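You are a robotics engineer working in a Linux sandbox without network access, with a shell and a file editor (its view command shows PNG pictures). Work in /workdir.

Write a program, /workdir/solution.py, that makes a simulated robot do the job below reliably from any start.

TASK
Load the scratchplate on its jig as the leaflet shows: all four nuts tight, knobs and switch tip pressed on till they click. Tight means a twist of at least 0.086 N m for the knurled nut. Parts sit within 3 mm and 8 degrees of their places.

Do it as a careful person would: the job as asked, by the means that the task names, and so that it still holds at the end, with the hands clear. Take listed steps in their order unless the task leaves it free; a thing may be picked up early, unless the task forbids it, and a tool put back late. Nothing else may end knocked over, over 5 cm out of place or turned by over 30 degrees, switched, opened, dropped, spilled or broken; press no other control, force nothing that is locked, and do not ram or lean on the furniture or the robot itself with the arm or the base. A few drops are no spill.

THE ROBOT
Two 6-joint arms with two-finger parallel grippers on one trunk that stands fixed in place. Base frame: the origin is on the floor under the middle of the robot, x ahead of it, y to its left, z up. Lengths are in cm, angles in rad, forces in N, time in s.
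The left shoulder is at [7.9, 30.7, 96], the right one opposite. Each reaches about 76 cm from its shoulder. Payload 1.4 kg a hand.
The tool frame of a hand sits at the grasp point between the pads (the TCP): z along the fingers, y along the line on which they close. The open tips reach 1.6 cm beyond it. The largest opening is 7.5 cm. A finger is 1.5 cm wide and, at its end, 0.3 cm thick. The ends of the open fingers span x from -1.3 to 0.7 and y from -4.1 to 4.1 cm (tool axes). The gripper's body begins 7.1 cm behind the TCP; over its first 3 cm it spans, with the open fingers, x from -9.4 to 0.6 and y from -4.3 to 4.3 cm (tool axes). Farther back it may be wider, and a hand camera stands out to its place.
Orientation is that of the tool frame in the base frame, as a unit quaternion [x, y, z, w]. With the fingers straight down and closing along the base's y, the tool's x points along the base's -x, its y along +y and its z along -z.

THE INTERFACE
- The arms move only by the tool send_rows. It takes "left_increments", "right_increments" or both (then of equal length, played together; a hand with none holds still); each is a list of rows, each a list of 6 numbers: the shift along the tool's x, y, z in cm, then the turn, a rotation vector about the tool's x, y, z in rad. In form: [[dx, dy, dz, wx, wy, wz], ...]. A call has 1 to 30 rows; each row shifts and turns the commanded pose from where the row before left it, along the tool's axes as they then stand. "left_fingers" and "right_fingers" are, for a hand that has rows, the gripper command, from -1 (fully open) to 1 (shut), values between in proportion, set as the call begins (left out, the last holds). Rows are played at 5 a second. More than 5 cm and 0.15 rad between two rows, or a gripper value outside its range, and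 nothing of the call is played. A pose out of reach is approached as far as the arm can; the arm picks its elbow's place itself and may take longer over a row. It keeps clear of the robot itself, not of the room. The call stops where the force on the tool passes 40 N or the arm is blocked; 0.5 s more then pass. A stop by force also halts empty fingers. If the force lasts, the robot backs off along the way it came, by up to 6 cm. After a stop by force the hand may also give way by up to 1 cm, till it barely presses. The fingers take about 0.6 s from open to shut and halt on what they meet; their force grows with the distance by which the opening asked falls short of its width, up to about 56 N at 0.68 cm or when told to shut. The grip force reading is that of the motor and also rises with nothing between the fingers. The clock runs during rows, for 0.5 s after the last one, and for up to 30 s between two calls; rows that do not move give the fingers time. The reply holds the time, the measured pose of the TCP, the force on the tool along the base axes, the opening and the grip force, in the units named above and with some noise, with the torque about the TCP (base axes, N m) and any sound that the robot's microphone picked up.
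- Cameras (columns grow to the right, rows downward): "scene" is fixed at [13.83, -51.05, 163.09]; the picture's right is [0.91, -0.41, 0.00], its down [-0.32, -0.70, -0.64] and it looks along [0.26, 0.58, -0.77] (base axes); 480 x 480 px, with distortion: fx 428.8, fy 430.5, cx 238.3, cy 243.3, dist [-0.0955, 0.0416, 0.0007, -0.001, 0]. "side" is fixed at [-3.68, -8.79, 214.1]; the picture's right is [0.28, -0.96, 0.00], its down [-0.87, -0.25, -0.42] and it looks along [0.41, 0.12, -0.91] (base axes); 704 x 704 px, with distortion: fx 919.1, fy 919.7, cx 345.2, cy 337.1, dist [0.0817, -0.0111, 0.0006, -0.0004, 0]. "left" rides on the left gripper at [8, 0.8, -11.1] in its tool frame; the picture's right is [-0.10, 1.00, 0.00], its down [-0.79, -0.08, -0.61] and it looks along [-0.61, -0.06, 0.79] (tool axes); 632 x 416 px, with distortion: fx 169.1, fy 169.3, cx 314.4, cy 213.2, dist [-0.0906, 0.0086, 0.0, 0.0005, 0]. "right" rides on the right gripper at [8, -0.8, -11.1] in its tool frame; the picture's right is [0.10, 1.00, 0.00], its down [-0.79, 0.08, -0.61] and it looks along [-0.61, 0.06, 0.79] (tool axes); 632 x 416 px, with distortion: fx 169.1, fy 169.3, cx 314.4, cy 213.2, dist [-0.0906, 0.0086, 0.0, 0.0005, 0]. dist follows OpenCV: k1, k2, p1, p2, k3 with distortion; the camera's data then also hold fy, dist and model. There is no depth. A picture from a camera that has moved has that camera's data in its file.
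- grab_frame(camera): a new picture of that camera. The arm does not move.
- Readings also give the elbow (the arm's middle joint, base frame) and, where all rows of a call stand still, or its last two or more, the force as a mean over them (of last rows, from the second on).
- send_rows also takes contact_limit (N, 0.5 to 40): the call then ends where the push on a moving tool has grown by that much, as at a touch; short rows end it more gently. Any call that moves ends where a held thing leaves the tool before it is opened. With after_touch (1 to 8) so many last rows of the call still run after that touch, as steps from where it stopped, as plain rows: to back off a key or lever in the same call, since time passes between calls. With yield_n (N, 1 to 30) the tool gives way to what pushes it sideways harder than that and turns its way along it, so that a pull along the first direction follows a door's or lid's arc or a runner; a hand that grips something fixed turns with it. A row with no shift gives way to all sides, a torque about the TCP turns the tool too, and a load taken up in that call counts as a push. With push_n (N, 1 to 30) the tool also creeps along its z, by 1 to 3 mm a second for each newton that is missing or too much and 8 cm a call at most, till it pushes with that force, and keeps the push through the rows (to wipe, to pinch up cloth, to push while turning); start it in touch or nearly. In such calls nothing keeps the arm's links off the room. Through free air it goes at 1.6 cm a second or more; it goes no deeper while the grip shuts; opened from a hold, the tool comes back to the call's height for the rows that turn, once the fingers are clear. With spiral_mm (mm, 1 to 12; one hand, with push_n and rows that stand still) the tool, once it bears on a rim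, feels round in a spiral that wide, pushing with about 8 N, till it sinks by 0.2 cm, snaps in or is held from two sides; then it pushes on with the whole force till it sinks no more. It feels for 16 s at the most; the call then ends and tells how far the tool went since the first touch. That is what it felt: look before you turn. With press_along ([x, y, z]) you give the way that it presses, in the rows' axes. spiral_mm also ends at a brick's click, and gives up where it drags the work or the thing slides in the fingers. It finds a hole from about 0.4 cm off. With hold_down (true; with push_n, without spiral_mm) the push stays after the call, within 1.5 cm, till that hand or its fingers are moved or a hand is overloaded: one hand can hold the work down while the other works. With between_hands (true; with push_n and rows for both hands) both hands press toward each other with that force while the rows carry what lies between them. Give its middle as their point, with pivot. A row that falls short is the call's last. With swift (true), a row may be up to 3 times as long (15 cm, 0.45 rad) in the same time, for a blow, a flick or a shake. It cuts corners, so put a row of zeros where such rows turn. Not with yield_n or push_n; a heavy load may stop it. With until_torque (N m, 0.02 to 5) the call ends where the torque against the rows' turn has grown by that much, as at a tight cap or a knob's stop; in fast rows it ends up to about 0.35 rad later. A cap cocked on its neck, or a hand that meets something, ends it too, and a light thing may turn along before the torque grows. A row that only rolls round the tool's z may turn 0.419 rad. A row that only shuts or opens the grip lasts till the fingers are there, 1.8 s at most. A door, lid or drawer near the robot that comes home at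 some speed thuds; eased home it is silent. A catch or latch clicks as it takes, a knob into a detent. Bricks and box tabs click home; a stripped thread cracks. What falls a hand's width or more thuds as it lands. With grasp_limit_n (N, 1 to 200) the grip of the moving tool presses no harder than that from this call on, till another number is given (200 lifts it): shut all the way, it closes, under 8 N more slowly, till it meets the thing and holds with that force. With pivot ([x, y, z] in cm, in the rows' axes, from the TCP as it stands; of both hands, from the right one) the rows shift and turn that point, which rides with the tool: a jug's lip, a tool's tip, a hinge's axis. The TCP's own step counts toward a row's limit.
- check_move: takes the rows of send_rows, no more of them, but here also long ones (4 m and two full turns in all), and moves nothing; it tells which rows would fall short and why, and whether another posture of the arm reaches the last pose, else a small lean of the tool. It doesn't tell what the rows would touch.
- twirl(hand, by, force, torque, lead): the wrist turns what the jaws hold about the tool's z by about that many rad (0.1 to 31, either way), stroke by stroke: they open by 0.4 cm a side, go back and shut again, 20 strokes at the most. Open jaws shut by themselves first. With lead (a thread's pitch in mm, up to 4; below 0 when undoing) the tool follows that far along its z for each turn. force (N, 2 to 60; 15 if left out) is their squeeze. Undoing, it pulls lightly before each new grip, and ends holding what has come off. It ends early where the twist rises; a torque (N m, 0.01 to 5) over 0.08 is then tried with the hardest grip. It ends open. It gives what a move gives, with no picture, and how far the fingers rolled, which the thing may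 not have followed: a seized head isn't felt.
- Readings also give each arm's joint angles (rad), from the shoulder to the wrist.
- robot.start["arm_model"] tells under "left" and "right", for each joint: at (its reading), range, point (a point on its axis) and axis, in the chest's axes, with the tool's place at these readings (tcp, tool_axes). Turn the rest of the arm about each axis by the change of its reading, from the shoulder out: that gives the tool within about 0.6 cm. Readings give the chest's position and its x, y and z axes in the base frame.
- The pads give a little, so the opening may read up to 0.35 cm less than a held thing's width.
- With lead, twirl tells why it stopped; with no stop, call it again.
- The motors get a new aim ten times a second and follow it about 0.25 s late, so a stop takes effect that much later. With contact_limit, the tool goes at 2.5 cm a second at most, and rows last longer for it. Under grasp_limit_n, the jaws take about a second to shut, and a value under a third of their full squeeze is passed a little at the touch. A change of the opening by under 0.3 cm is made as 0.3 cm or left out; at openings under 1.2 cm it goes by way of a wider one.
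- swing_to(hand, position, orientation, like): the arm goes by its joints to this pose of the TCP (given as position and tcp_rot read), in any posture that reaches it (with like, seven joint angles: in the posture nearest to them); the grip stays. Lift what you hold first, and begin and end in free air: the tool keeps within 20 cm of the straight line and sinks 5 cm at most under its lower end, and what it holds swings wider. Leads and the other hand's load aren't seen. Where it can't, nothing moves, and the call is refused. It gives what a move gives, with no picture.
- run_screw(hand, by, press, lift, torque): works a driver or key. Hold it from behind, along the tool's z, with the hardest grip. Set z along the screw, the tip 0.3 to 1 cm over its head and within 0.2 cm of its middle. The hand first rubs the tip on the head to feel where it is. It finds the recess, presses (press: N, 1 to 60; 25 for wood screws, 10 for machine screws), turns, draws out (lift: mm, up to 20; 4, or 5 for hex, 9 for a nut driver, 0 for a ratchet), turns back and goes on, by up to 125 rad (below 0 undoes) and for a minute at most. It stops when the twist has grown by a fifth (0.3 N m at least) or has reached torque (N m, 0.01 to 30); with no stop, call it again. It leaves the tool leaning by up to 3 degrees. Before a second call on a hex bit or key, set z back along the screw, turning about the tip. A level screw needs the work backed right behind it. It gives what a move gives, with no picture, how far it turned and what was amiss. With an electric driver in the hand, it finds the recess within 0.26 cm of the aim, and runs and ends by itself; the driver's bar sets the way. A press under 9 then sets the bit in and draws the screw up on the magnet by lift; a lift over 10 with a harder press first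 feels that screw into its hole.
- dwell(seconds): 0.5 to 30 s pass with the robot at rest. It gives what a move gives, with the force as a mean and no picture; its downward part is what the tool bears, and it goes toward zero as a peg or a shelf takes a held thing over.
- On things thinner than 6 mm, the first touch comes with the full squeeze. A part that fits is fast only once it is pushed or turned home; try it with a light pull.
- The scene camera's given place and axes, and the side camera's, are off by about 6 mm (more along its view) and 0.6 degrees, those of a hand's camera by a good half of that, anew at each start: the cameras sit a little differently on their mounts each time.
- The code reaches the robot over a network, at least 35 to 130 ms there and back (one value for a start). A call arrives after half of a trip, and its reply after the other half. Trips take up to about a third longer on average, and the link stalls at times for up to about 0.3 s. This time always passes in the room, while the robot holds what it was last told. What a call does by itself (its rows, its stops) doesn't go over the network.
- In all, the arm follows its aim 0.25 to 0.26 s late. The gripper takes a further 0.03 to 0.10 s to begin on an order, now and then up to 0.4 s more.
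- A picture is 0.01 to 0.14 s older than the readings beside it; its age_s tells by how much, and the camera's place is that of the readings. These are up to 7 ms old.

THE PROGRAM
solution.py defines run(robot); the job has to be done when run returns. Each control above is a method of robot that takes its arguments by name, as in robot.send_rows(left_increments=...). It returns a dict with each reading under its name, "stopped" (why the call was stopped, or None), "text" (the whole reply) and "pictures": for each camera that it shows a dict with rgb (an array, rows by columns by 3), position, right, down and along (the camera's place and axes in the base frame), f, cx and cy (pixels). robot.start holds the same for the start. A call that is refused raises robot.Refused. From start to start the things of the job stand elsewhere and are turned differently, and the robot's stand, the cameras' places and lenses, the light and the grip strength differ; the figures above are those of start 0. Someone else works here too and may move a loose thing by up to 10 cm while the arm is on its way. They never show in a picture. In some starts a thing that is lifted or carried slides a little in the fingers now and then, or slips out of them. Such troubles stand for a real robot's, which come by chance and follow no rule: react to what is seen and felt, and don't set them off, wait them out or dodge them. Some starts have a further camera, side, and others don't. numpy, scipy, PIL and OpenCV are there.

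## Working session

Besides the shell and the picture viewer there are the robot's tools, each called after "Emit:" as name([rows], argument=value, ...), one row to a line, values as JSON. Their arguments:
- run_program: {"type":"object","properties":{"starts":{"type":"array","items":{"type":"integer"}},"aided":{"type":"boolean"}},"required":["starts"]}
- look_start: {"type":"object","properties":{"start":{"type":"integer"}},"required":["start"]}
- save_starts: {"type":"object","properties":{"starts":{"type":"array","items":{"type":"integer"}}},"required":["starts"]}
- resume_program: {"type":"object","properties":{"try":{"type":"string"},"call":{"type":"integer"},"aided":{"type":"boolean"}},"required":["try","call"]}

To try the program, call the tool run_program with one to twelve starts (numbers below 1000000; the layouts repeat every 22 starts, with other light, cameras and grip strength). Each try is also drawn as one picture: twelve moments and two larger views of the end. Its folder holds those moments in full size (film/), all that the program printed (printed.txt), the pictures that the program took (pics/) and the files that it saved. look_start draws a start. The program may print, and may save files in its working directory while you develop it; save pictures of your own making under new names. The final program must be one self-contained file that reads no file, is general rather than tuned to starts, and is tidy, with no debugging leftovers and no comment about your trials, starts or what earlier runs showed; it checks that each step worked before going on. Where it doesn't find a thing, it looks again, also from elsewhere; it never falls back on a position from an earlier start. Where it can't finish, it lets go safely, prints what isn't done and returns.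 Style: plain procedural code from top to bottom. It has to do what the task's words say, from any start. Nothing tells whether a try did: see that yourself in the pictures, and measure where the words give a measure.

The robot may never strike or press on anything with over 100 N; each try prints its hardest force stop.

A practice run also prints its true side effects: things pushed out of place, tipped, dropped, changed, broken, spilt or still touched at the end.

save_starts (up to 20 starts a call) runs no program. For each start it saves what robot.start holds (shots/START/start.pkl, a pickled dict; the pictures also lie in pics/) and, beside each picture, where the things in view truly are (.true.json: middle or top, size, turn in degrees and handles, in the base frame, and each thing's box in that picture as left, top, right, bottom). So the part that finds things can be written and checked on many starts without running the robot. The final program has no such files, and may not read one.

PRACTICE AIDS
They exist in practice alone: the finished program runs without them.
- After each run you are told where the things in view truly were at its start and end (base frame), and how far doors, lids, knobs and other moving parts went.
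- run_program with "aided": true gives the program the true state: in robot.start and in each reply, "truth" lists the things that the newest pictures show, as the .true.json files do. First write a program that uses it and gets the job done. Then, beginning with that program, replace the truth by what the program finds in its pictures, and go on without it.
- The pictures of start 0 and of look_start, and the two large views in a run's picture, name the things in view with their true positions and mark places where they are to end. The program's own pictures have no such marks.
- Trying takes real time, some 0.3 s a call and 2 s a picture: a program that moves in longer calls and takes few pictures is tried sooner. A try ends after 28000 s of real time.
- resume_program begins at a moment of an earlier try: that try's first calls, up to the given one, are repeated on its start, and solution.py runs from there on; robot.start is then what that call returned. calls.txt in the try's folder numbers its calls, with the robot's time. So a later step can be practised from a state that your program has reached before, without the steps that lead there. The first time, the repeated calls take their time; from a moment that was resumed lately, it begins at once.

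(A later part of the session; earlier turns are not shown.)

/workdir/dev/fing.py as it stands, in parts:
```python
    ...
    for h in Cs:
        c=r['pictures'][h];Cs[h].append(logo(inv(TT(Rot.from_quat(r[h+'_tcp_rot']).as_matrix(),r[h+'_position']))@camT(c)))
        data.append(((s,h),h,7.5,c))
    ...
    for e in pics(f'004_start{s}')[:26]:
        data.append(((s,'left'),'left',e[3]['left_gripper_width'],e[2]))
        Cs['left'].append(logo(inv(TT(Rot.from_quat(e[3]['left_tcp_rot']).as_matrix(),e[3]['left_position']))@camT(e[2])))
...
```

View /workdir/v/a.png

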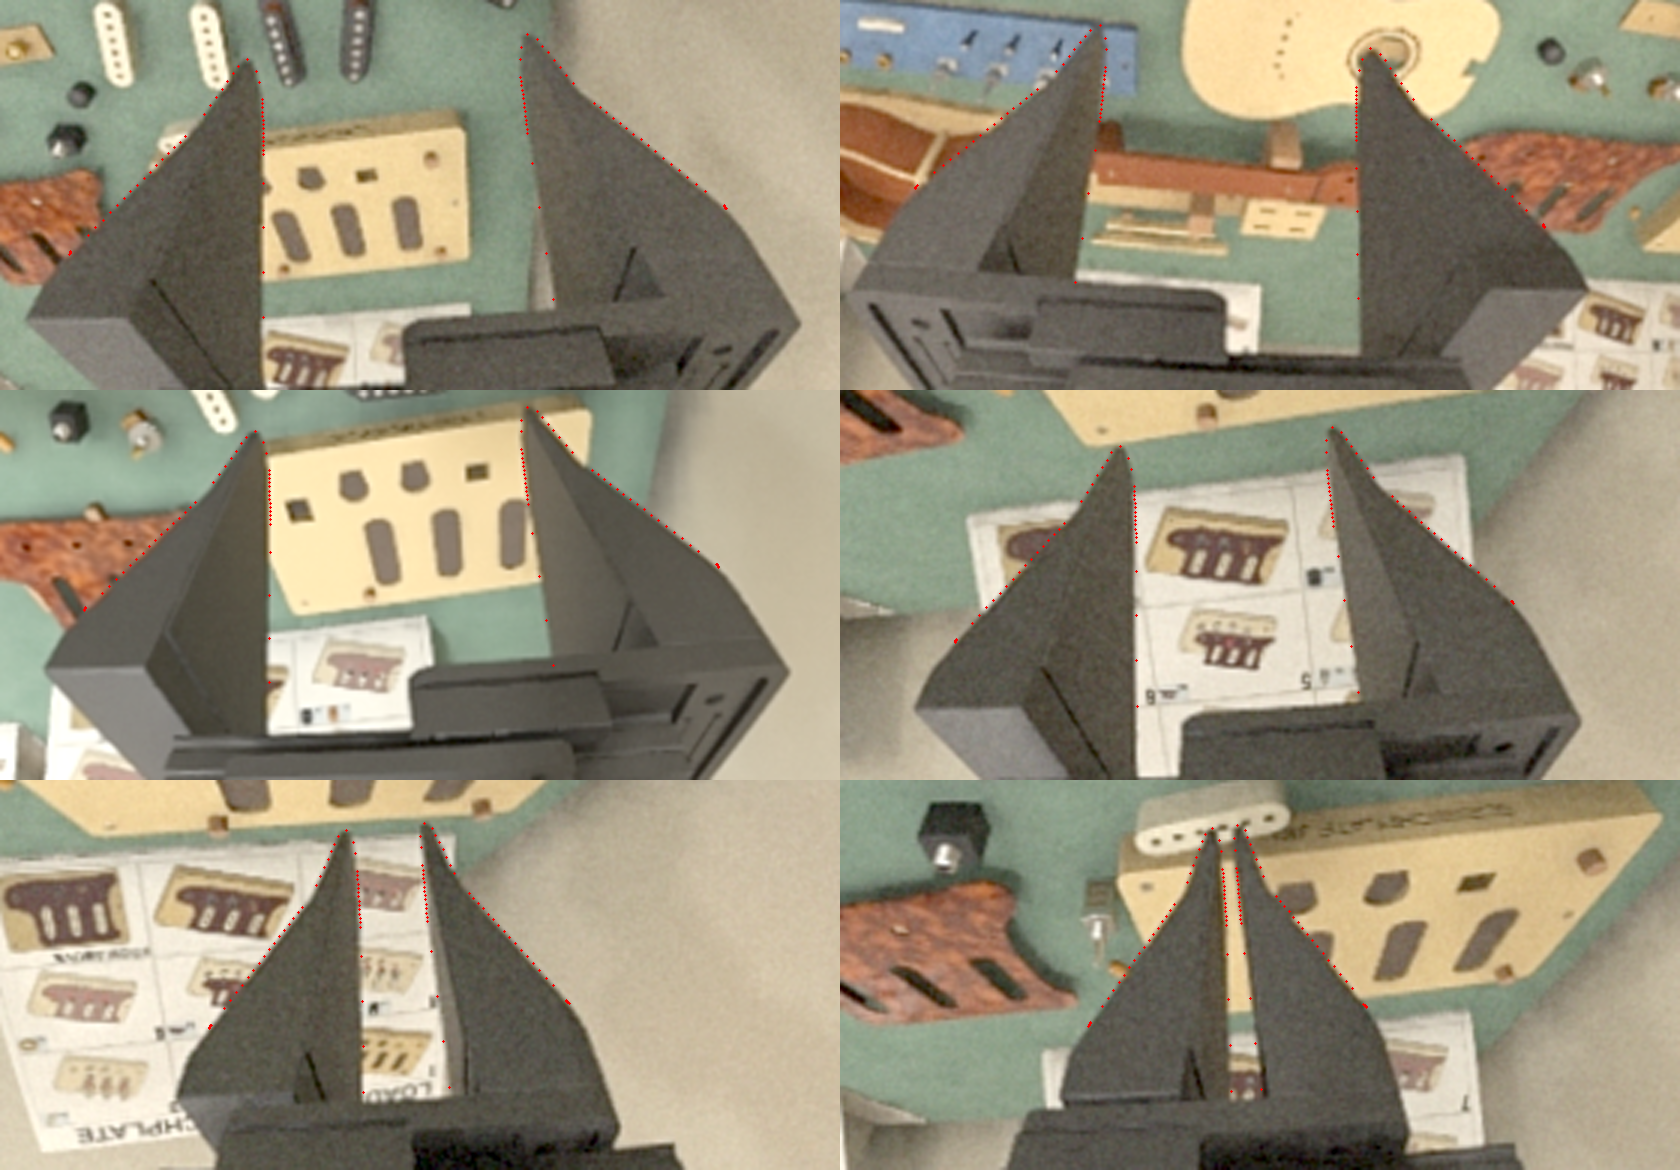

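```bash
mkdir -p /workdir/src; cd /workdir; cat > src/a_core.py <<'E'
"""Load a scratchplate on its jig with two soft arms and their hand cameras.

Lengths are in cm. Poses are 4 x 4 matrices. The bench frame has its origin on
the bench top under the middle of the jig, x toward the pickup slots, y to the
left, z up. Each arm calibrates itself against the jig from its own pictures.
"""
import cv2
import numpy as np
from scipy.spatial.transform import Rotation

rad = np.radians
SIDE = {"left": 1, "right": -1}
BENCH_HEIGHT = 74.0
JIG_TOP = 2.4
FULL_OPENING = 7.5
TIP_CORNER = np.array([0.6, 0.0, 1.6])
FOREARM = np.hypot(24.5, 6.0)
FOREARM_ANGLE = np.arctan2(6.0, 24.5)

state = {}


class Trouble(Exception):
    """A step did not work out."""


def note(*words):
    print(*words)


# ---------------------------------------------------------------- geometry

def turn(axis, angle):
    """Pose that turns about one axis; angle may be an array."""
    angle = np.asarray(angle, float)
    pose = np.zeros(angle.shape + (4, 4))
    i, j = (axis + 1) % 3, (axis + 2) % 3
    pose[..., 3, 3] = pose[..., axis, axis] = 1
    pose[..., i, i] = pose[..., j, j] = np.cos(angle)
    pose[..., j, i] = np.sin(angle)
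    pose[..., i, j] = -np.sin(angle)
    return pose


def shift(x, y=None, z=0.0):
    pose = np.eye(4)
    pose[:3, 3] = x if y is None else (x, y, z)
    return pose


def flat(x, y, yaw, z=0.0):
    return shift(x, y, z) @ turn(2, yaw)


def to_pose(six):
    pose = shift(six[:3])
    pose[:3, :3] = cv2.Rodrigues(np.array(six[3:6], float))[0]
    return pose


def to_six(pose):
    return np.concatenate([pose[..., :3, 3], Rotation.from_matrix(pose[..., :3, :3]).as_rotvec()], -1)


def inv(pose):
    return np.linalg.inv(pose)


def apply(pose, points):
    return np.asarray(points, float) @ pose[:3, :3].T + pose[:3, 3]


def wrap(angle, period=2 * np.pi):
    return (angle + period / 2) % period - period / 2


def yaw_of(pose):
    return np.arctan2(pose[1, 0], pose[0, 0])


def norm(vector):
    return float(np.linalg.norm(vector))


def jacobian(function, x, step=1e-5):
    value = function(x)
    return value, np.stack([(function(x + step * e) - value) / step for e in np.eye(len(x))], -1)


DOWN = turn(1, np.pi).round()


def hand_pose(corner, heading, lean, bank=0.0):
    """Tool pose with the fingers' lower corner at a point, leaning out along a heading."""
    return shift(corner) @ turn(2, heading) @ turn(1, -lean) @ turn(0, bank) @ DOWN @ shift(-TIP_CORNER)


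def hand_angles(pose):
    heading, pitch, bank = Rotation.from_matrix((pose @ DOWN)[:3, :3]).as_euler("ZYX")
    return np.array([heading, -pitch, bank])


def corner_of(pose):
    return apply(pose, TIP_CORNER)


# -------------------------------------------------------------- kinematics

LINKS = [(shift(0, 0, 0), 2, 0.0), (shift(2, 0, 0), 1, 0.0), (shift(0, 0, 26.4), 1, -np.pi / 2),
         (shift(24.5, 0, 6), 1, -np.pi / 2), (shift(0, 0, -7.4), 0, 0.0), (shift(0, 0, 0), 2, 0.0)]
FLANGE = shift(-4.4, 0, -16.63) @ DOWN
CAMERA_MOUNT = {"left": to_pose([8.054, 0.787, -11.067, -0.4963, -0.5480, 1.6015]),
                "right": to_pose([8.035, -0.799, -11.053, -0.5338, -0.4840, 1.4154])}

# Arm errors: base (6), joint offsets (6), sag of the pitch joints (3), tool (6).
ERROR_SPREAD = np.array([1.5, 1.5, 1.0, 0.006, 0.006, 0.02, 0.015, 0.015, 0.015, 0.035, 0.035, 0.035,
                         0.01, 0.01, 0.01, 0.1, 0.1, 0.1, 0.005, 0.005, 0.005])


def forward(hand, joints):
    pose = shift(6, 30 * SIDE[hand], 96)
    for i, (link, axis, zero) in enumerate(LINKS):
        pose = pose @ link @ turn(axis, joints[..., i] + zero)
    return pose @ FLANGE


def inverse(hand, pose):
    """Joint angles for a read pose, and by how much the arm is too short for it."""
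    wrist = apply(pose, [-4.4, 0, -16.63]) - [6, 30 * SIDE[hand], 96]
    azimuth = np.arctan2(wrist[1], wrist[0])
    local = turn(2, -azimuth) @ pose
    swing = np.arcsin(np.clip(local[1, 2], -1, 1))
    pitch = np.arctan2(local[0, 2], -local[2, 2])
    roll = yaw_of(turn(0, -swing) @ turn(1, pitch) @ local @ DOWN)
    out, up = norm(wrist[:2]) - 2 - 7.4 * np.sin(pitch), wrist[2] + 7.4 * np.cos(pitch)
    span = np.hypot(out, up)
    bend = np.arccos(np.clip((span ** 2 - 26.4 ** 2 - FOREARM ** 2) / (2 * 26.4 * FOREARM), -1, 1))
    shoulder = np.pi / 2 - np.arctan2(up, out) - np.arctan2(FOREARM * np.sin(bend), 26.4 + FOREARM * np.cos(bend))
    elbow = bend + FOREARM_ANGLE
    return np.array([azimuth, shoulder, elbow, np.pi - shoulder - elbow - pitch, swing, roll]), span - 26.4 - FOREARM


def correction(hand, joints, errors):
    """What lies between the read tool pose and the true one, in the tool frame."""
    pitches = np.cumsum(joints[..., 1:4], -1)
    hand_load = np.sin(pitches[..., 2])
    forearm_load = np.sin(pitches[..., 1] - FOREARM_ANGLE) + 0.35 * hand_load
    bent = joints + errors[6:12]
    bent[..., 1:4] += errors[12:15] * np.stack(
        [np.sin(pitches[..., 0]) + 0.6 * forearm_load, forearm_load, hand_load], -1)
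    return inv(forward(hand, joints)) @ forward(hand, bent) @ to_pose(errors[15:21])


def true_pose(hand, read, errors=None):
    """Bench pose of the tool for a read pose."""
    errors = state[hand]["errors"] if errors is None else errors
    base = inv(state["bench"] @ to_pose(errors[:6]))
    return base @ read @ correction(hand, inverse(hand, read)[0], errors)


def read_pose(hand, pose):
    """The pose that the arm has to read for the tool to be at a bench pose."""
    errors = state[hand]["errors"]
    wanted = read = state["bench"] @ to_pose(errors[:6]) @ pose
    for _ in range(3):
        read = wanted @ inv(correction(hand, inverse(hand, read)[0], errors))
    return read


def slack(hand, read):
    """Room left to the nearest limit of the arm, in rad; below zero is out of reach."""
    joints, short = inverse(hand, read)
    return min(joints[2] - 0.52 - max(short, 0), 2.85 - joints[2], joints[1] + 0.7, 1.50 - abs(joints[3]),
               1.45 - abs(joints[4]), 2.03 - abs(joints[5]))


def reach(hand, pose):
    return slack(hand, read_pose(hand, pose))


def calibrate(hand):
    """Fit the arm's errors to all camera poses that were measured against the jig."""
    arm = state[hand]
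    sights = arm["sights"][:12] + arm["sights"][12:][-60:]
    reads, cameras, weights = (np.array(column) for column in zip(*sights))
    joints = np.array([inverse(hand, read)[0] for read in reads])
    seen = inv(cameras)

    def misses(errors):
        tool = inv(state["bench"] @ to_pose(errors[:6])) @ reads @ correction(hand, joints, errors)
        return np.einsum("nij,nj->ni", weights, to_six(seen @ tool @ arm["mount"]))

    for _ in range(3):
        miss, slope = jacobian(misses, arm["errors"])
        trust = 1 / np.sqrt(1 + (miss ** 2).sum(1) / 20) if len(sights) > 3 else np.ones(len(sights))
        rows = (slope * trust[:, None, None]).reshape(-1, len(ERROR_SPREAD))
        arm["errors"] = arm["errors"] - np.linalg.solve(
            rows.T @ rows + np.diag(ERROR_SPREAD ** -2),
            rows.T @ (miss * trust[:, None]).ravel() + arm["errors"] / ERROR_SPREAD ** 2)


# ------------------------------------------------------------------ motion

SHAKE = np.array([0.004, 0.004, -0.007, 0.008, 0.009, 0.009])


def reading(hand, name):
    return state["reply"][hand + "_" + name]


def measured(hand):
    pose = shift(reading(hand, "position"))
    pose[:3, :3] = Rotation.from_quat(reading(hand, "tcp_rot")).as_matrix()
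    return pose


def where(hand):
    """Bench pose of the tool, by the readings."""
    return true_pose(hand, measured(hand))


def play(hand, reads, opening=None, **options):
    """Send the tool through a list of read poses; False if it was stopped."""
    arm = state[hand]
    if opening is not None:
        options[hand + "_fingers"] = float(np.clip(1 - 2 * opening / FULL_OPENING, -1, 1))
    for first in range(0, len(reads), 30):
        rows = []
        for read in reads[first:first + 30]:
            rows.append(to_six(inv(arm["command"]) @ read).tolist())
            arm["command"] = read
        state["reply"] = state["robot"].send_rows(**{hand + "_increments": rows}, **options)
        state["heard"] += [line for line in state["reply"]["text"].split("\n") if "sound" in line or "heard" in line]
        if state["reply"]["stopped"] or "out of reach" in state["reply"]["text"]:
            note(hand, "arm stopped:", state["reply"]["stopped"] or "out of reach")
            arm["command"] = measured(hand)
            arm["aim"] = where(hand)
            return False
    return True


def between(start, end, step):
    """Tool poses from one to another, the fingertips going straight."""
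    a, b = corner_of(start), corner_of(end)
    angles, change = hand_angles(start), hand_angles(end) - hand_angles(start)
    count = int(np.ceil(max(norm(b - a) / step, norm(change) / 0.12, 1)))
    return [hand_pose(a + (b - a) * t, *(angles + change * t)) for t in np.arange(1, count + 1) / count]


def fine_steps(start, reads):
    """The same path with no row longer than the robot allows."""
    path = []
    for read in reads:
        six = to_six(inv(start) @ read)
        count = int(np.ceil(max(norm(six[:3]) / 4.5, norm(six[3:]) / 0.14, 1)))
        path += [start @ to_pose(six * k / count) for k in range(1, count)] + [read]
        start = read
    return path


def shaken(hand, read, count=6, size=0.8):
    """A dying shake of all joints, which frees them from their friction."""
    joints = inverse(hand, read)[0]
    rest = inv(forward(hand, joints)) @ read
    return [forward(hand, joints + SHAKE * share * (-1) ** k) @ rest
            for k, share in enumerate(np.linspace(size, 0.15, count))] + [read]


def move(hand, *poses, step=3.0, shake=0, rest=0, **options):
    """Move through bench poses. step is the way per row, one value or one for each pose."""
    arm = state[hand]
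    path, last = [], arm["aim"]
    for pose, length in zip(poses, np.broadcast_to(step, len(poses))):
        path += between(last, pose, length)
        last = pose
    reads = [shift(arm["lead"]) @ read_pose(hand, pose) for pose in path]
    floor = min(-0.12, slack(hand, arm["command"]) - 0.05)
    if min(slack(hand, read) for read in reads) < floor:
        raise Trouble("a pose is out of reach")
    reads = fine_steps(arm["command"], reads)
    if shake:
        reads += shaken(hand, reads[-1], shake)
    arm["aim"] = last
    return play(hand, reads + reads[-1:] * rest, **options)


def settle(hand, *poses, within=0.04, tries=3, **options):
    """Move through poses in free air and correct the last one till the readings agree."""
    arm = state[hand]
    for _ in range(tries):
        if not move(hand, *poses, shake=6, **options):
            return False
        miss = read_pose(hand, poses[-1])[:3, 3] - measured(hand)[:3, 3]
        if norm(miss) < within:
            break
        arm["lead"] = np.clip(arm["lead"] + 0.8 * miss, -0.8, 0.8)
        poses, options = poses[-1:], {}
    return True


def fingers(hand, opening, force=200.0, rows=3):
    """Set the opening; at zero the fingers shut with the given force. Returns the opening read."""
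    play(hand, [state[hand]["command"]] * rows, opening, grasp_limit_n=float(force))
    return reading(hand, "gripper_width")


def begin(robot):
    state.clear()
    state.update(robot=robot, reply=robot.start, heard=[], bench=shift(0, 0, BENCH_HEIGHT))
    for hand in SIDE:
        state[hand] = dict(errors=np.zeros(len(ERROR_SPREAD)), command=measured(hand), lead=np.zeros(3),
                           mount=CAMERA_MOUNT[hand], sights=[], finger_edges=[])
        state[hand]["aim"] = where(hand)
E
cat > src/b_see.py <<'E'


# ---------------------------------------------------------------- pictures

EDGE_BLEED = 0.2


def project(view, points):
    """Pixels of points given in the camera's frame."""
    k1, k2, p1, p2 = view["dist"][:4]
    depth = np.maximum(points[..., 2], 1e-3)
    x, y = points[..., 0] / depth, points[..., 1] / depth
    r2 = np.minimum(x * x + y * y, 12)
    gain = 1 + k1 * r2 + k2 * r2 * r2
    return np.stack([(x * gain + 2 * p1 * x * y + p2 * (r2 + 2 * x * x)) * view["f"] + view["cx"],
                     (y * gain + p1 * (r2 + 2 * y * y) + 2 * p2 * x * y) * view["fy"] + view["cy"]], -1)


def pixels(view, points):
    """Pixels of bench points."""
    return project(view, apply(inv(view["pose"]), points))


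def in_frame(view, spots, border=4):
    height, width = view["rgb"].shape[:2]
    return ((spots[..., 0] > border) & (spots[..., 0] < width - 1 - border)
            & (spots[..., 1] > border) & (spots[..., 1] < height - 1 - border))


def sample(image, spots, method=cv2.INTER_CUBIC):
    grid = np.clip(spots, -1e4, 1e4).astype(np.float32).reshape(len(spots), -1, 2)
    values = cv2.remap(image, grid, None, method, borderMode=cv2.BORDER_REPLICATE)
    return values.reshape(spots.shape[:-1] + image.shape[2:])


def make_view(picture):
    view = {key: picture[key] for key in ("rgb", "f", "cx", "cy")}
    view["fy"] = picture.get("fy", picture["f"])
    view["dist"] = np.array(picture.get("dist", np.zeros(5)), float)
    view["soft"] = cv2.GaussianBlur(picture["rgb"].astype(np.float32), (0, 0), 0.7)
    u, _, v = np.linalg.svd(np.array([picture["right"], picture["down"], picture["along"]]).T)
    view["given"] = shift(picture["position"])
    view["given"][:3, :3] = u @ v
    view["pose"] = inv(state["bench"]) @ view["given"]
    view["hidden"] = np.zeros(picture["rgb"].shape[:2], np.uint8)
    return view


def find_edges(image, spots, normals, span):
    """The steepest fall of brightness along each normal: its place and its steepness."""
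    steps = np.arange(-span - 1, span + 1.01, 0.5)
    profile = sample(image, spots[:, None] + steps[None, :, None] * normals[:, None])
    fall, steps = profile[:, :-2] - profile[:, 2:], steps[1:-1]
    best = np.clip(np.argmax(fall * np.exp(-0.3 * (steps / span) ** 2), 1), 1, len(steps) - 2)
    before, peak, after = (fall[np.arange(len(best)), best + k] for k in (-1, 0, 1))
    offset = steps[best] + 0.5 * np.clip(0.5 * (before - after) / np.minimum(before - 2 * peak + after, -1e-6), -1, 1)
    return spots + offset[:, None] * normals, np.where(abs(offset) < span, peak, 0)


def edge_normals(view, pose, points, along, outward):
    """Pixels of edge points and the picture's normals there, pointing the outward way."""
    spots = project(view, apply(pose, points))
    tangent = project(view, apply(pose, points + 0.01 * along)) - spots
    normals = tangent[:, ::-1] * [1, -1] / (np.linalg.norm(tangent, axis=1, keepdims=True) + 1e-12)
    side = ((project(view, apply(pose, points + 0.01 * outward)) - spots) * normals).sum(1)
    return spots, normals * np.sign(side)[:, None]


# ------------------------------------------------------------- own fingers

FINGER_EDGES = [((-0.49, 0.0, 1.57), (-1.88, 0.0, -0.03), 8, (0, -1, 0)),
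                ((-1.88, 0.0, -0.03), (-5.13, 0.24, -3.59), 6, (0, -1, 0)),
                ((0.64, 0.28, 1.6), (0.64, 0.76, -1.16), 8, (0, 1, 0)),
                ((0.64, 0.76, -1.16), (0.66, 2.28, -4.84), 16, (0, 1, 0)),
                ((0.6, 0.0, 1.58), (-0.49, 0.0, 1.57), 2, (0, -1, 0)),
                ((0.6, 0.1, 1.59), (0.63, 0.18, 1.59), 1, (0, 0, 1))]
FINGER_BLOCKS = [[(0.62, 0, 1.6), (0.62, 0.28, 1.6), (-0.5, 0, 1.6), (0.64, 0.76, -1.16), (0.64, 0, -1.16),
                  (-2.9, 0.07, -1.16)],
                 [(0.64, 0.76, -1.16), (0.64, 0, -1.16), (-2.9, 0.07, -1.16), (0.66, 2.3, -4.84),
                  (0.66, 2.6, -6.7), (-7.5, 0.3, -6.0), (-7.5, 2.6, -7.0)]]
BODY_BLOCK = [(x, y, z) for x, z in ((0.7, -6.2), (-9, -7), (2.5, -8.5), (2.0, -15)) for y in (-4.8, 4.8)]


def on_finger(points, side, opening):
    return np.asarray(points, float) * [1, side, 1] + [0, side * opening / 2, 0]


def fit_mount(hand, view, opening):
    """Refine where the camera sits on the hand from the outline of the empty fingers."""
    arm = state[hand]
    points, along, outward = [], [], []
    for side in (1, -1):
        for start, end, count, way in FINGER_EDGES:
            start, end = on_finger([start, end], side, opening)
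            for share in (np.arange(count) + 0.8) / (count + 0.6):
                points.append(start + share * (end - start))
                along.append(end - start)
                outward.append(np.multiply(way, [1, side, 1]))
    points, along, outward = np.array(points), np.array(along), np.array(outward)
    grey = view["soft"].mean(2)
    spread = np.array([0.25, 0.25, 0.35, 0.004, 0.004, 0.004])
    offset = to_six(inv(CAMERA_MOUNT[hand]) @ arm["mount"])
    for span in (3, 2) if len(arm["finger_edges"]) > 2 else (10, 7, 5, 3, 2):
        spots, normals = edge_normals(view, inv(arm["mount"]), points, along, outward)
        found, steep = find_edges(-grey, spots, normals, span)
        good = (steep > 5) & (sample(grey, found - 1.6 * normals) < 80)
        edges = arm["finger_edges"] + [(points[good], found[good], normals[good])]
        known, seen, ways = (np.vstack(column) for column in zip(*edges))

        def misses(six):
            spots = project(view, apply(inv(CAMERA_MOUNT[hand] @ to_pose(six)), known))
            return ((spots - seen) * ways).sum(1) - EDGE_BLEED

        for _ in range(3):
            miss, slope = jacobian(misses, offset)
            weight = 4 / (1 + (miss / max(0.3, span / 5)) ** 2) / np.sqrt(len(edges))
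            offset = offset - np.linalg.solve(slope.T @ (weight[:, None] * slope) + np.diag(spread ** -2),
                                              slope.T @ (weight * miss) + offset / spread ** 2)
        arm["mount"] = CAMERA_MOUNT[hand] @ to_pose(offset)
    arm["finger_edges"] = edges


def hand_mask(hand, view, opening):
    """Pixels that the hand itself covers."""
    mask = np.zeros(view["rgb"].shape[:2], np.uint8)
    blocks = [on_finger(block, side, opening) for block in FINGER_BLOCKS for side in (1, -1)] + [BODY_BLOCK]
    for block in blocks:
        spots = project(view, apply(inv(state[hand]["mount"]), block))
        cv2.fillConvexPoly(mask, cv2.convexHull(np.round(spots * 16).astype(np.int32)), 1, shift=4)
    return cv2.dilate(mask, np.ones((3, 3), np.uint8))


# ----------------------------------------------------------------- the jig

SLOTS = [(2.5, 7.6), (2.5, 2.0), (2.5, -3.6)]
STUDS = [(-4.8, 4.8), (-4.8, 0.0), (-4.8, -4.8), (-3.6, -9.5)]


def oblong(length, width, radius=0.0, middle=(0, 0), count=5):
    """Outline of a rectangle with round corners, anticlockwise."""
    outline = []
    for k, (sx, sy) in enumerate(((1, 1), (-1, 1), (-1, -1), (1, -1))):
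        for angle in (k + np.linspace(0, 1, count if radius else 1)) * np.pi / 2:
            point = (sx * (length / 2 - radius) + radius * np.cos(angle), sy * (width / 2 - radius) + radius * np.sin(angle))
            if not outline or min(norm(np.subtract(point, outline[i])) for i in (0, -1)) > 1e-6:
                outline.append(point)
    return np.array(outline) + middle


def disc(diameter, middle=(0, 0), count=24):
    angles = np.arange(count) * 2 * np.pi / count
    return np.c_[np.cos(angles), np.sin(angles)] * diameter / 2 + middle


def pot_pocket(middle):
    angles = np.linspace(-1.78, 1.78, 15)
    return np.vstack([np.c_[np.cos(angles), np.sin(angles)] * 1.235, [(-1.945, 0.845), (-1.945, -0.845)]]) + middle


JIG_OUTLINE = oblong(18.0, 26.6, 0.86)
POCKETS = ([oblong(8.44, 2.49, 1.245, slot, 7) for slot in SLOTS]
           + [oblong(1.7, 1.9, 0, STUDS[0]), pot_pocket(STUDS[1]), pot_pocket(STUDS[2]), oblong(2.48, 1.99, 0, STUDS[3])])


def edge_points(outline, height, spacing, sign=1):
    """Points, tangents and outward normals along an anticlockwise outline."""
    rows = []
    for start, end in zip(outline, np.roll(outline, -1, 0)):
        length = norm(end - start)
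        dx, dy = (end - start) / length
        count = max(1, int(round(length / spacing)))
        for share in (np.arange(count) + 0.75) / (count + 0.5):
            rows.append([[*(start + share * (end - start)), height], [dx, dy, 0], [sign * dy, -sign * dx, 0]])
    return np.array(rows)


JIG_EDGES = np.vstack([edge_points(JIG_OUTLINE, JIG_TOP, 0.55)]
                      + [edge_points(pocket, JIG_TOP, 0.45, -1) for pocket in POCKETS])


def track_jig(view, pose, spans, spread, covered=None):
    """Camera pose from the jig's edges: the pose, its information matrix and the edges that agree."""
    points, along, outward = JIG_EDGES.transpose(1, 0, 2)
    red, warmth = view["soft"][..., 0].copy(), view["soft"][..., 0] - view["soft"][..., 2]
    hidden = cv2.dilate(view["hidden"] if covered is None else view["hidden"] | covered, np.ones((5, 5), np.uint8))
    offset = np.zeros(6)
    for span in spans:
        into = inv(pose @ to_pose(offset))
        spots, normals = edge_normals(view, into, points, along, outward)
        found, steep = find_edges(red, spots, normals, span)
        inside = sample(red, found - 2 * normals)
        usable = (apply(into, points)[:, 2] > 1) & in_frame(view, spots) & (sample(hidden, spots, cv2.INTER_NEAREST) == 0)
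        good = usable & (steep > 6) & (sample(warmth, found - 2 * normals) > 0.27 * inside)
        if good.sum() < 25:
            return pose, np.zeros((6, 6)), 0, usable.sum()

        def misses(six):
            spots = project(view, apply(inv(pose @ to_pose(six)), points[good]))
            return ((spots - found[good]) * normals[good]).sum(1) + EDGE_BLEED

        for _ in range(3):
            miss, slope = jacobian(misses, offset)
            weight = 4 / (1 + (miss / max(0.3, span / 6)) ** 2)
            information = slope.T @ (weight[:, None] * slope)
            offset = offset - np.linalg.solve(information + np.diag(spread ** -2),
                                              slope.T @ (weight * miss) + offset / spread ** 2)
    return pose @ to_pose(offset), information, int((abs(miss) < 0.7).sum()), usable.sum()


def catch_jig(view, pose):
    """Like track_jig, but from a camera pose that may be several degrees off."""
    points, _, outward = JIG_EDGES.transpose(1, 0, 2)
    soft = cv2.GaussianBlur(view["soft"], (0, 0), 1.4)
    woodiness = np.clip(soft[..., 0] - soft[..., 2], 0, None) * soft[..., 0]
    inner, outer = (apply(inv(pose), points + k * outward) for k in (-0.5, 0.5))
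    scores = []
    for a in np.linspace(-0.16, 0.16, 19):
        for b in np.linspace(-0.16, 0.16, 19):
            for c in (-0.08, 0.0, 0.08):
                change = to_pose([0, 0, 0, a, b, c])
                spots = project(view, apply(change, np.stack([inner, outer])))
                values = sample(woodiness, spots, cv2.INTER_LINEAR)
                scores.append(((values[0] - values[1]).sum(), (a, b, c)))
    spread = np.array([3, 3, 3, 0.2, 0.2, 0.2])
    fits = [track_jig(view, pose @ inv(to_pose([0, 0, 0, *angles])), (12, 8, 6, 4, 3, 2, 2), spread)
            for _, angles in sorted(scores, reverse=True)[:4]]
    return max(fits, key=lambda fit: fit[2])


def look(hand, empty=False, rough=False, steady=True):
    """A picture of a hand's camera, with its bench pose and that of the tool."""
    arm = state[hand]
    view = make_view(state["robot"].grab_frame(camera=hand)["pictures"][hand])
    view["hand"], view["opening"] = hand, reading(hand, "gripper_width")
    if empty and view["opening"] > 2.5 and len(arm["finger_edges"]) < 10:
        fit_mount(hand, view, view["opening"])
    view["hidden"] = hand_mask(hand, view, view["opening"])
    read = view["given"] @ inv(CAMERA_MOUNT[hand])
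    read[:3, 3] = reading(hand, "position")
    view["read"] = read
    view["pose"] = true_pose(hand, read) @ arm["mount"]
    locate(view, rough, steady)
    return view


def locate(view, rough=False, steady=True, covered=None):
    """Correct a view's pose by the jig, where that shows, and teach the arm from it."""
    hand, arm = view["hand"], state[view["hand"]]
    spread = np.array([0.15, 0.15, 0.15, 0.006, 0.006, 0.006]) * (1 if len(arm["sights"]) > 5 else 8)
    if rough:
        pose, information, agreeing, usable = catch_jig(view, view["pose"])
    else:
        pose, information, agreeing, usable = track_jig(view, view["pose"], (5, 3, 2, 2), spread, covered)
    view["fixed"] = agreeing > max(50, 0.4 * usable)
    view["agree"] = (agreeing, usable)
    if view["fixed"]:
        view["pose"] = pose
        if steady:
            cover = inv(information + np.eye(6)) + np.diag(np.array([0.05, 0.05, 0.05, 0.0015, 0.0015, 0.0015]) ** 2)
            arm["sights"].append((view["read"], pose, np.linalg.cholesky(inv(cover)).T))
            recalibrate(hand)
    view["tool"] = view["pose"] @ inv(arm["mount"])


def recalibrate(hand):
    arm = state[hand]
    aim = read_pose(hand, arm["aim"])
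    calibrate(hand)
    arm["aim"] = true_pose(hand, aim)


def from_above(view, height, xs, ys):
    """The picture laid out on a level plane, rows along x, and where it is valid."""
    grid = np.stack([*np.meshgrid(xs, ys, indexing="ij"), np.full((len(xs), len(ys)), height)], -1)
    points = apply(inv(view["pose"]), grid)
    spots = project(view, points)
    valid = (points[..., 2] > 1) & in_frame(view, spots, 1) & (sample(view["hidden"], spots, cv2.INTER_NEAREST) == 0)
    return sample(view["soft"], spots, cv2.INTER_LINEAR), valid


def jig_guesses(view):
    """Scored places (x, y, yaw) where the view shows something like the jig."""
    cell = 0.5
    xs, ys = np.arange(5, 105, cell), np.arange(-70, 90, cell)
    image, valid = from_above(view, JIG_TOP, xs, ys)
    wood = ((image[..., 0] > 1.45 * image[..., 2]) & (image[..., 0] > 1.03 * image[..., 1])
            & (image[..., 1] > 0.68 * image[..., 0]) & (image[..., 0] > 100))
    evidence = np.where(valid, np.where(wood, 1.0, -1.0), 0).astype(np.float32)
    guesses = []
    for yaw in np.arange(-np.pi, np.pi, rad(6)):
        stencil = np.zeros((81, 81), np.float32)
        for outlines, value in (([oblong(22, 30.6, 2)], -1.2), ([JIG_OUTLINE], 1), (POCKETS, -3)):
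            for outline in outlines:
                spots = outline @ turn(2, yaw)[:2, :2].T / cell + 40
                cv2.fillConvexPoly(stencil, np.round(spots[:, ::-1] * 16).astype(np.int32), value, shift=4)
        scores = cv2.filter2D(evidence, -1, stencil - 0.15 * (stencil > 0), borderType=cv2.BORDER_CONSTANT)
        i, j = np.unravel_index(np.argmax(scores), scores.shape)
        guesses.append((float(scores[i, j]), xs[i], ys[j], yaw))
    return sorted(guesses, reverse=True)[:2]


def set_bench(pose):
    aims = {hand: read_pose(hand, state[hand]["aim"]) for hand in SIDE}
    state["bench"] = pose
    for hand in SIDE:
        state[hand]["aim"] = true_pose(hand, aims[hand])


def find_jig():
    """Set the bench frame: guess from all cameras, confirm with the left hand's."""
    robot, level = state["robot"], shift(0, 0, BENCH_HEIGHT)
    fixed = [name for name in robot.start["pictures"] if name not in SIDE]
    for corner, heading in (((40, 26, 19), 0.0), ((34, 20, 20), -0.35), ((32, 28, 20), 0.45), ((46, 18, 20), -0.2)):
        set_bench(level)
        move("left", hand_pose(corner, heading, 0.35), rest=1)
        views = [make_view(robot.grab_frame(camera=name)["pictures"][name]) for name in fixed]
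        view = make_view(robot.grab_frame(camera="left")["pictures"]["left"])
        fit_mount("left", view, reading("left", "gripper_width"))
        view["hidden"] = hand_mask("left", view, reading("left", "gripper_width"))
        for _, x, y, yaw in sorted(sum((jig_guesses(one) for one in views + [view]), []), reverse=True):
            bench = level @ flat(x, y, yaw)
            pose, _, agreeing, usable = catch_jig(view, inv(bench) @ view["given"])
            if agreeing > max(150, 0.55 * usable):
                for one in views:
                    seen, _, count, _ = track_jig(one, inv(bench) @ one["given"], (4, 3, 2, 2),
                                                  np.array([1, 1, 1, 0.03, 0.03, 0.05]))
                    if count > 200:
                        found = one["given"] @ inv(seen)
                        bench = level @ flat(found[0, 3], found[1, 3], yaw_of(found))
                set_bench(bench)
                return
    raise Trouble("the jig was not found")
E
cat > dev/hooks.py <<'E'


import pickle as _pk, time as _time
_LOG=[];_OUT=open('out.txt','w');_T0=_time.time();_CALLS=[0]
np.set_printoptions(precision=3,suppress=True,linewidth=200)
def note(*w):
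    print(f"[{_CALLS[0]} {state['reply']['time_s']:.0f}s]",*[round(x,3) if isinstance(x,float) else x for x in w],file=_OUT,flush=True)
class _Spy:
    def __init__(s,r): s.r=r;s.start=r.start;s.Refused=r.Refused
    def __getattr__(s,n):
        f=getattr(s.r,n)
        def g(**k):
            x=f(**k);_CALLS[0]+=1
            if 'truth' in x and x['truth']: state['truth']=x['truth']
            return x
        return g
_look0=look
def look(*a,**k):
    v=_look0(*a,**k);v['call']=_CALLS[0];v['mount']=state[v['hand']]['mount'];v['bench']=state['bench'];v['truth']=state.get('truth')
    _LOG.append({k:x for k,x in v.items() if k not in('soft',)});return v
def save():
    _pk.dump(_LOG,open('views.pkl','wb'))
    _pk.dump({k:v for k,v in state.items() if k not in('robot',)},open('state.pkl','wb'))
    note('real',_time.time()-_T0)
def truth(name):
    return [inv(state['bench'])@flat(t['centre'][0],t['centre'][1],rad(t['yaw']),74) for t in state['robot'].start['truth'] if name in t['name']]
def run(robot):
    import traceback
    try: main(_Spy(robot))
    except Exception: print(traceback.format_exc()[-700:]);note(traceback.format_exc())
    save()
E
cat > dev/t1.py <<'E'
exec(open('src/a_core.py').read()+open('src/b_see.py').read())
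import pickle,json,time
np.set_printoptions(precision=2,suppress=True,linewidth=200)
for s in range(22):
    st=pickle.load(open(f'shots/{s}/start.pkl','rb'))
    class R: start=st
    begin(R);T=[v for v in json.load(open(f'shots/{s}/pics/000_side.true.json')).values() if isinstance(v,list)][0]
    nuts=[t for t in T if 'nut' in t['name']];n=max([t['centre'] for t in nuts],key=lambda c:c[1]);yaw=rad(nuts[0]['yaw']+90)
    out=[]
    for c in('scene','side'):
        v=make_view(st['pictures'][c]);g=jig_guesses(v)[0]
        b=shift(0,0,74)@flat(*g[1:]);p,_,cnt,us=track_jig(v,inv(b)@v['given'],(4,3,2,2),np.array([1,1,1,.03,.03,.05]));f=v['given']@inv(p)
        out+=[int(g[0]),apply(inv(flat(n[0],n[1],yaw)),[g[1],g[2],0])[:2],round(np.degrees(g[3]-yaw)),cnt,apply(inv(flat(n[0],n[1],yaw)),f[:3,3])]
    print(s,len(nuts),*out)
E
time python3 -m dev.t1
```

```text
0 4 1878 [20.4 19.9] 0 403 [20.85 20.46 73.36] 2305 [21.4 18.9] 0 400 [21.29 18.9  74.79]
1 4 1492 [20.9 18.9] 0 404 [20.75 18.71 74.45] 2581 [20.9 19.4] 0 398 [20.97 19.5  74.29]
2 4 1386 [22.4 20.9] 0 404 [22.64 19.74 74.52] 2410 [19.9 19.9] 0 404 [20.29 19.82 73.54]
3 4 1476 [20.4 17.9] 0 395 [20.94 18.76 73.59] 2712 [20.4 19.9] 0 404 [20.38 19.8  74.48]
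4 4 1854 [20.9 18.4] 0 404 [21.13 18.88 74.09] 2651 [20.9 18.9] 0 404 [20.97 18.91 74.08]
5 4 2215 [18.9 19.4] 0 404 [19.03 19.71 74.06] 1956 [20.9 19.9] 0 403 [20.92 19.95 73.99]
6 4 2349 [19.9 17.4] 0 404 [20.34 17.96 73.42] 2684 [20.9 19.4] 0 404 [20.7  19.51 74.36]
7 4 1485 [20.9 19.4] 0 404 [21.11 19.59 74.02] 2552 [20.9 18.9] 0 400 [20.57 18.75 74.38]
8 4 1880 [19.9 21.4] 0 403 [20.35 20.18 75.48] 2122 [20.4 19.9] 0 224 [20.37 19.65 74.73]
9 4 1309 [-11.6  -8.1] 84 48 [-11.3   -9.68  72.85] 2083 [20.9 19.9] 0 402 [20.98 19.86 74.27]
10 4 1656 [22.4 20.4] 0 404 [21.45 19.09 75.45] 2632 [18.9 18.9] 0 404 [19.04 18.88 74.33]
11 4 1675 [20.9 18.9] 0 404 [21.09 19.38 74.03] 2700 [20.9 18.9] 0 404 [20.74 18.86 74.31]
12 4 2331 [18.9 18.4] 0 404 [19.28 19.04 73.76] 2611 [19.4 19.9] 0 404 [19.65 19.8  74.36]
13 4 2060 [19.4 19.9] 0 404 [19.73 18.87 75.23] 2608 [21.4 18.9] 0 403 [21.31 19.11 74.55]
14 4 1785 [21.4 19.4] 0 404 [21.36 18.66 75.36] 1621 [20.9 19.9] 0 319 [20.91 19.78 74.79]
15 4 1591 [21.4 19.9] 0 380 [20.26 19.68 75.61] 1657 [21.4 19.4] 0 404 [21.12 19.33 74.  ]
16 4 1460 [  3.4 -22.1] 0 25 [  3.25 -21.75  74.04] 2562 [19.9 19.4] 0 404 [20.27 19.2  74.68]
17 4 1917 [21.4 20.4] 0 403 [21.27 19.74 74.52] 1397 [  3.4 -21.1] 0 66 [  3.02 -21.96  74.55]
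18 4 1682 [19.87 19.45] 3 404 [19.95 19.65 74.03] 1311 [  2.55 -21.92] 3 24 [  3.05 -22.08  73.71]
19 4 2121 [18.9 18.9] 0 403 [18.89 19.05 73.82] 2509 [20.9 18.9] 0 386 [20.83 19.16 74.52]
20 4 1941 [21.4 18.9] 0 404 [21.5  19.38 73.67] 2200 [20.9 19.9] 0 404 [20.75 19.92 74.42]
21 4 2334 [20.4 19.4] 0 404 [20.35 19.3  74.2 ] 2490 [20.4 20.4] 0 387 [20.55 20.4  73.52]
real	0m7.493s
user	0m7.380s
sys	0m0.188s
```

```bash
cd /workdir; ls; ls src dev runs; wc -l src/*.py dev/*.py
```

```text
dev
pics
runs
shots
solution.py
src
start0
v
dev:
ba.py
ba0.pkl
ba1.pkl
base.py
e1.py
e2.py
fing.pkl
fing.py
hooks.py
jigfit.py
k2.py
kin0.py
kinfit.py
lib0.py
obs.pkl
obs2.pkl
t1.py
t2.py

runs:
003_start0
004_start0
004_start13
004_start16
004_start3
005_start0

src:
a_core.py
b_see.py
  313 src/a_core.py
  332 src/b_see.py
   28 dev/ba.py
   54 dev/base.py
   34 dev/e1.py
   28 dev/e2.py
   66 dev/fing.py
   31 dev/hooks.py
   69 dev/jigfit.py
   39 dev/k2.py
   28 dev/kin0.py
   36 dev/kinfit.py
   59 dev/lib0.py
   14 dev/t1.py
   15 dev/t2.py
 1146 total
```

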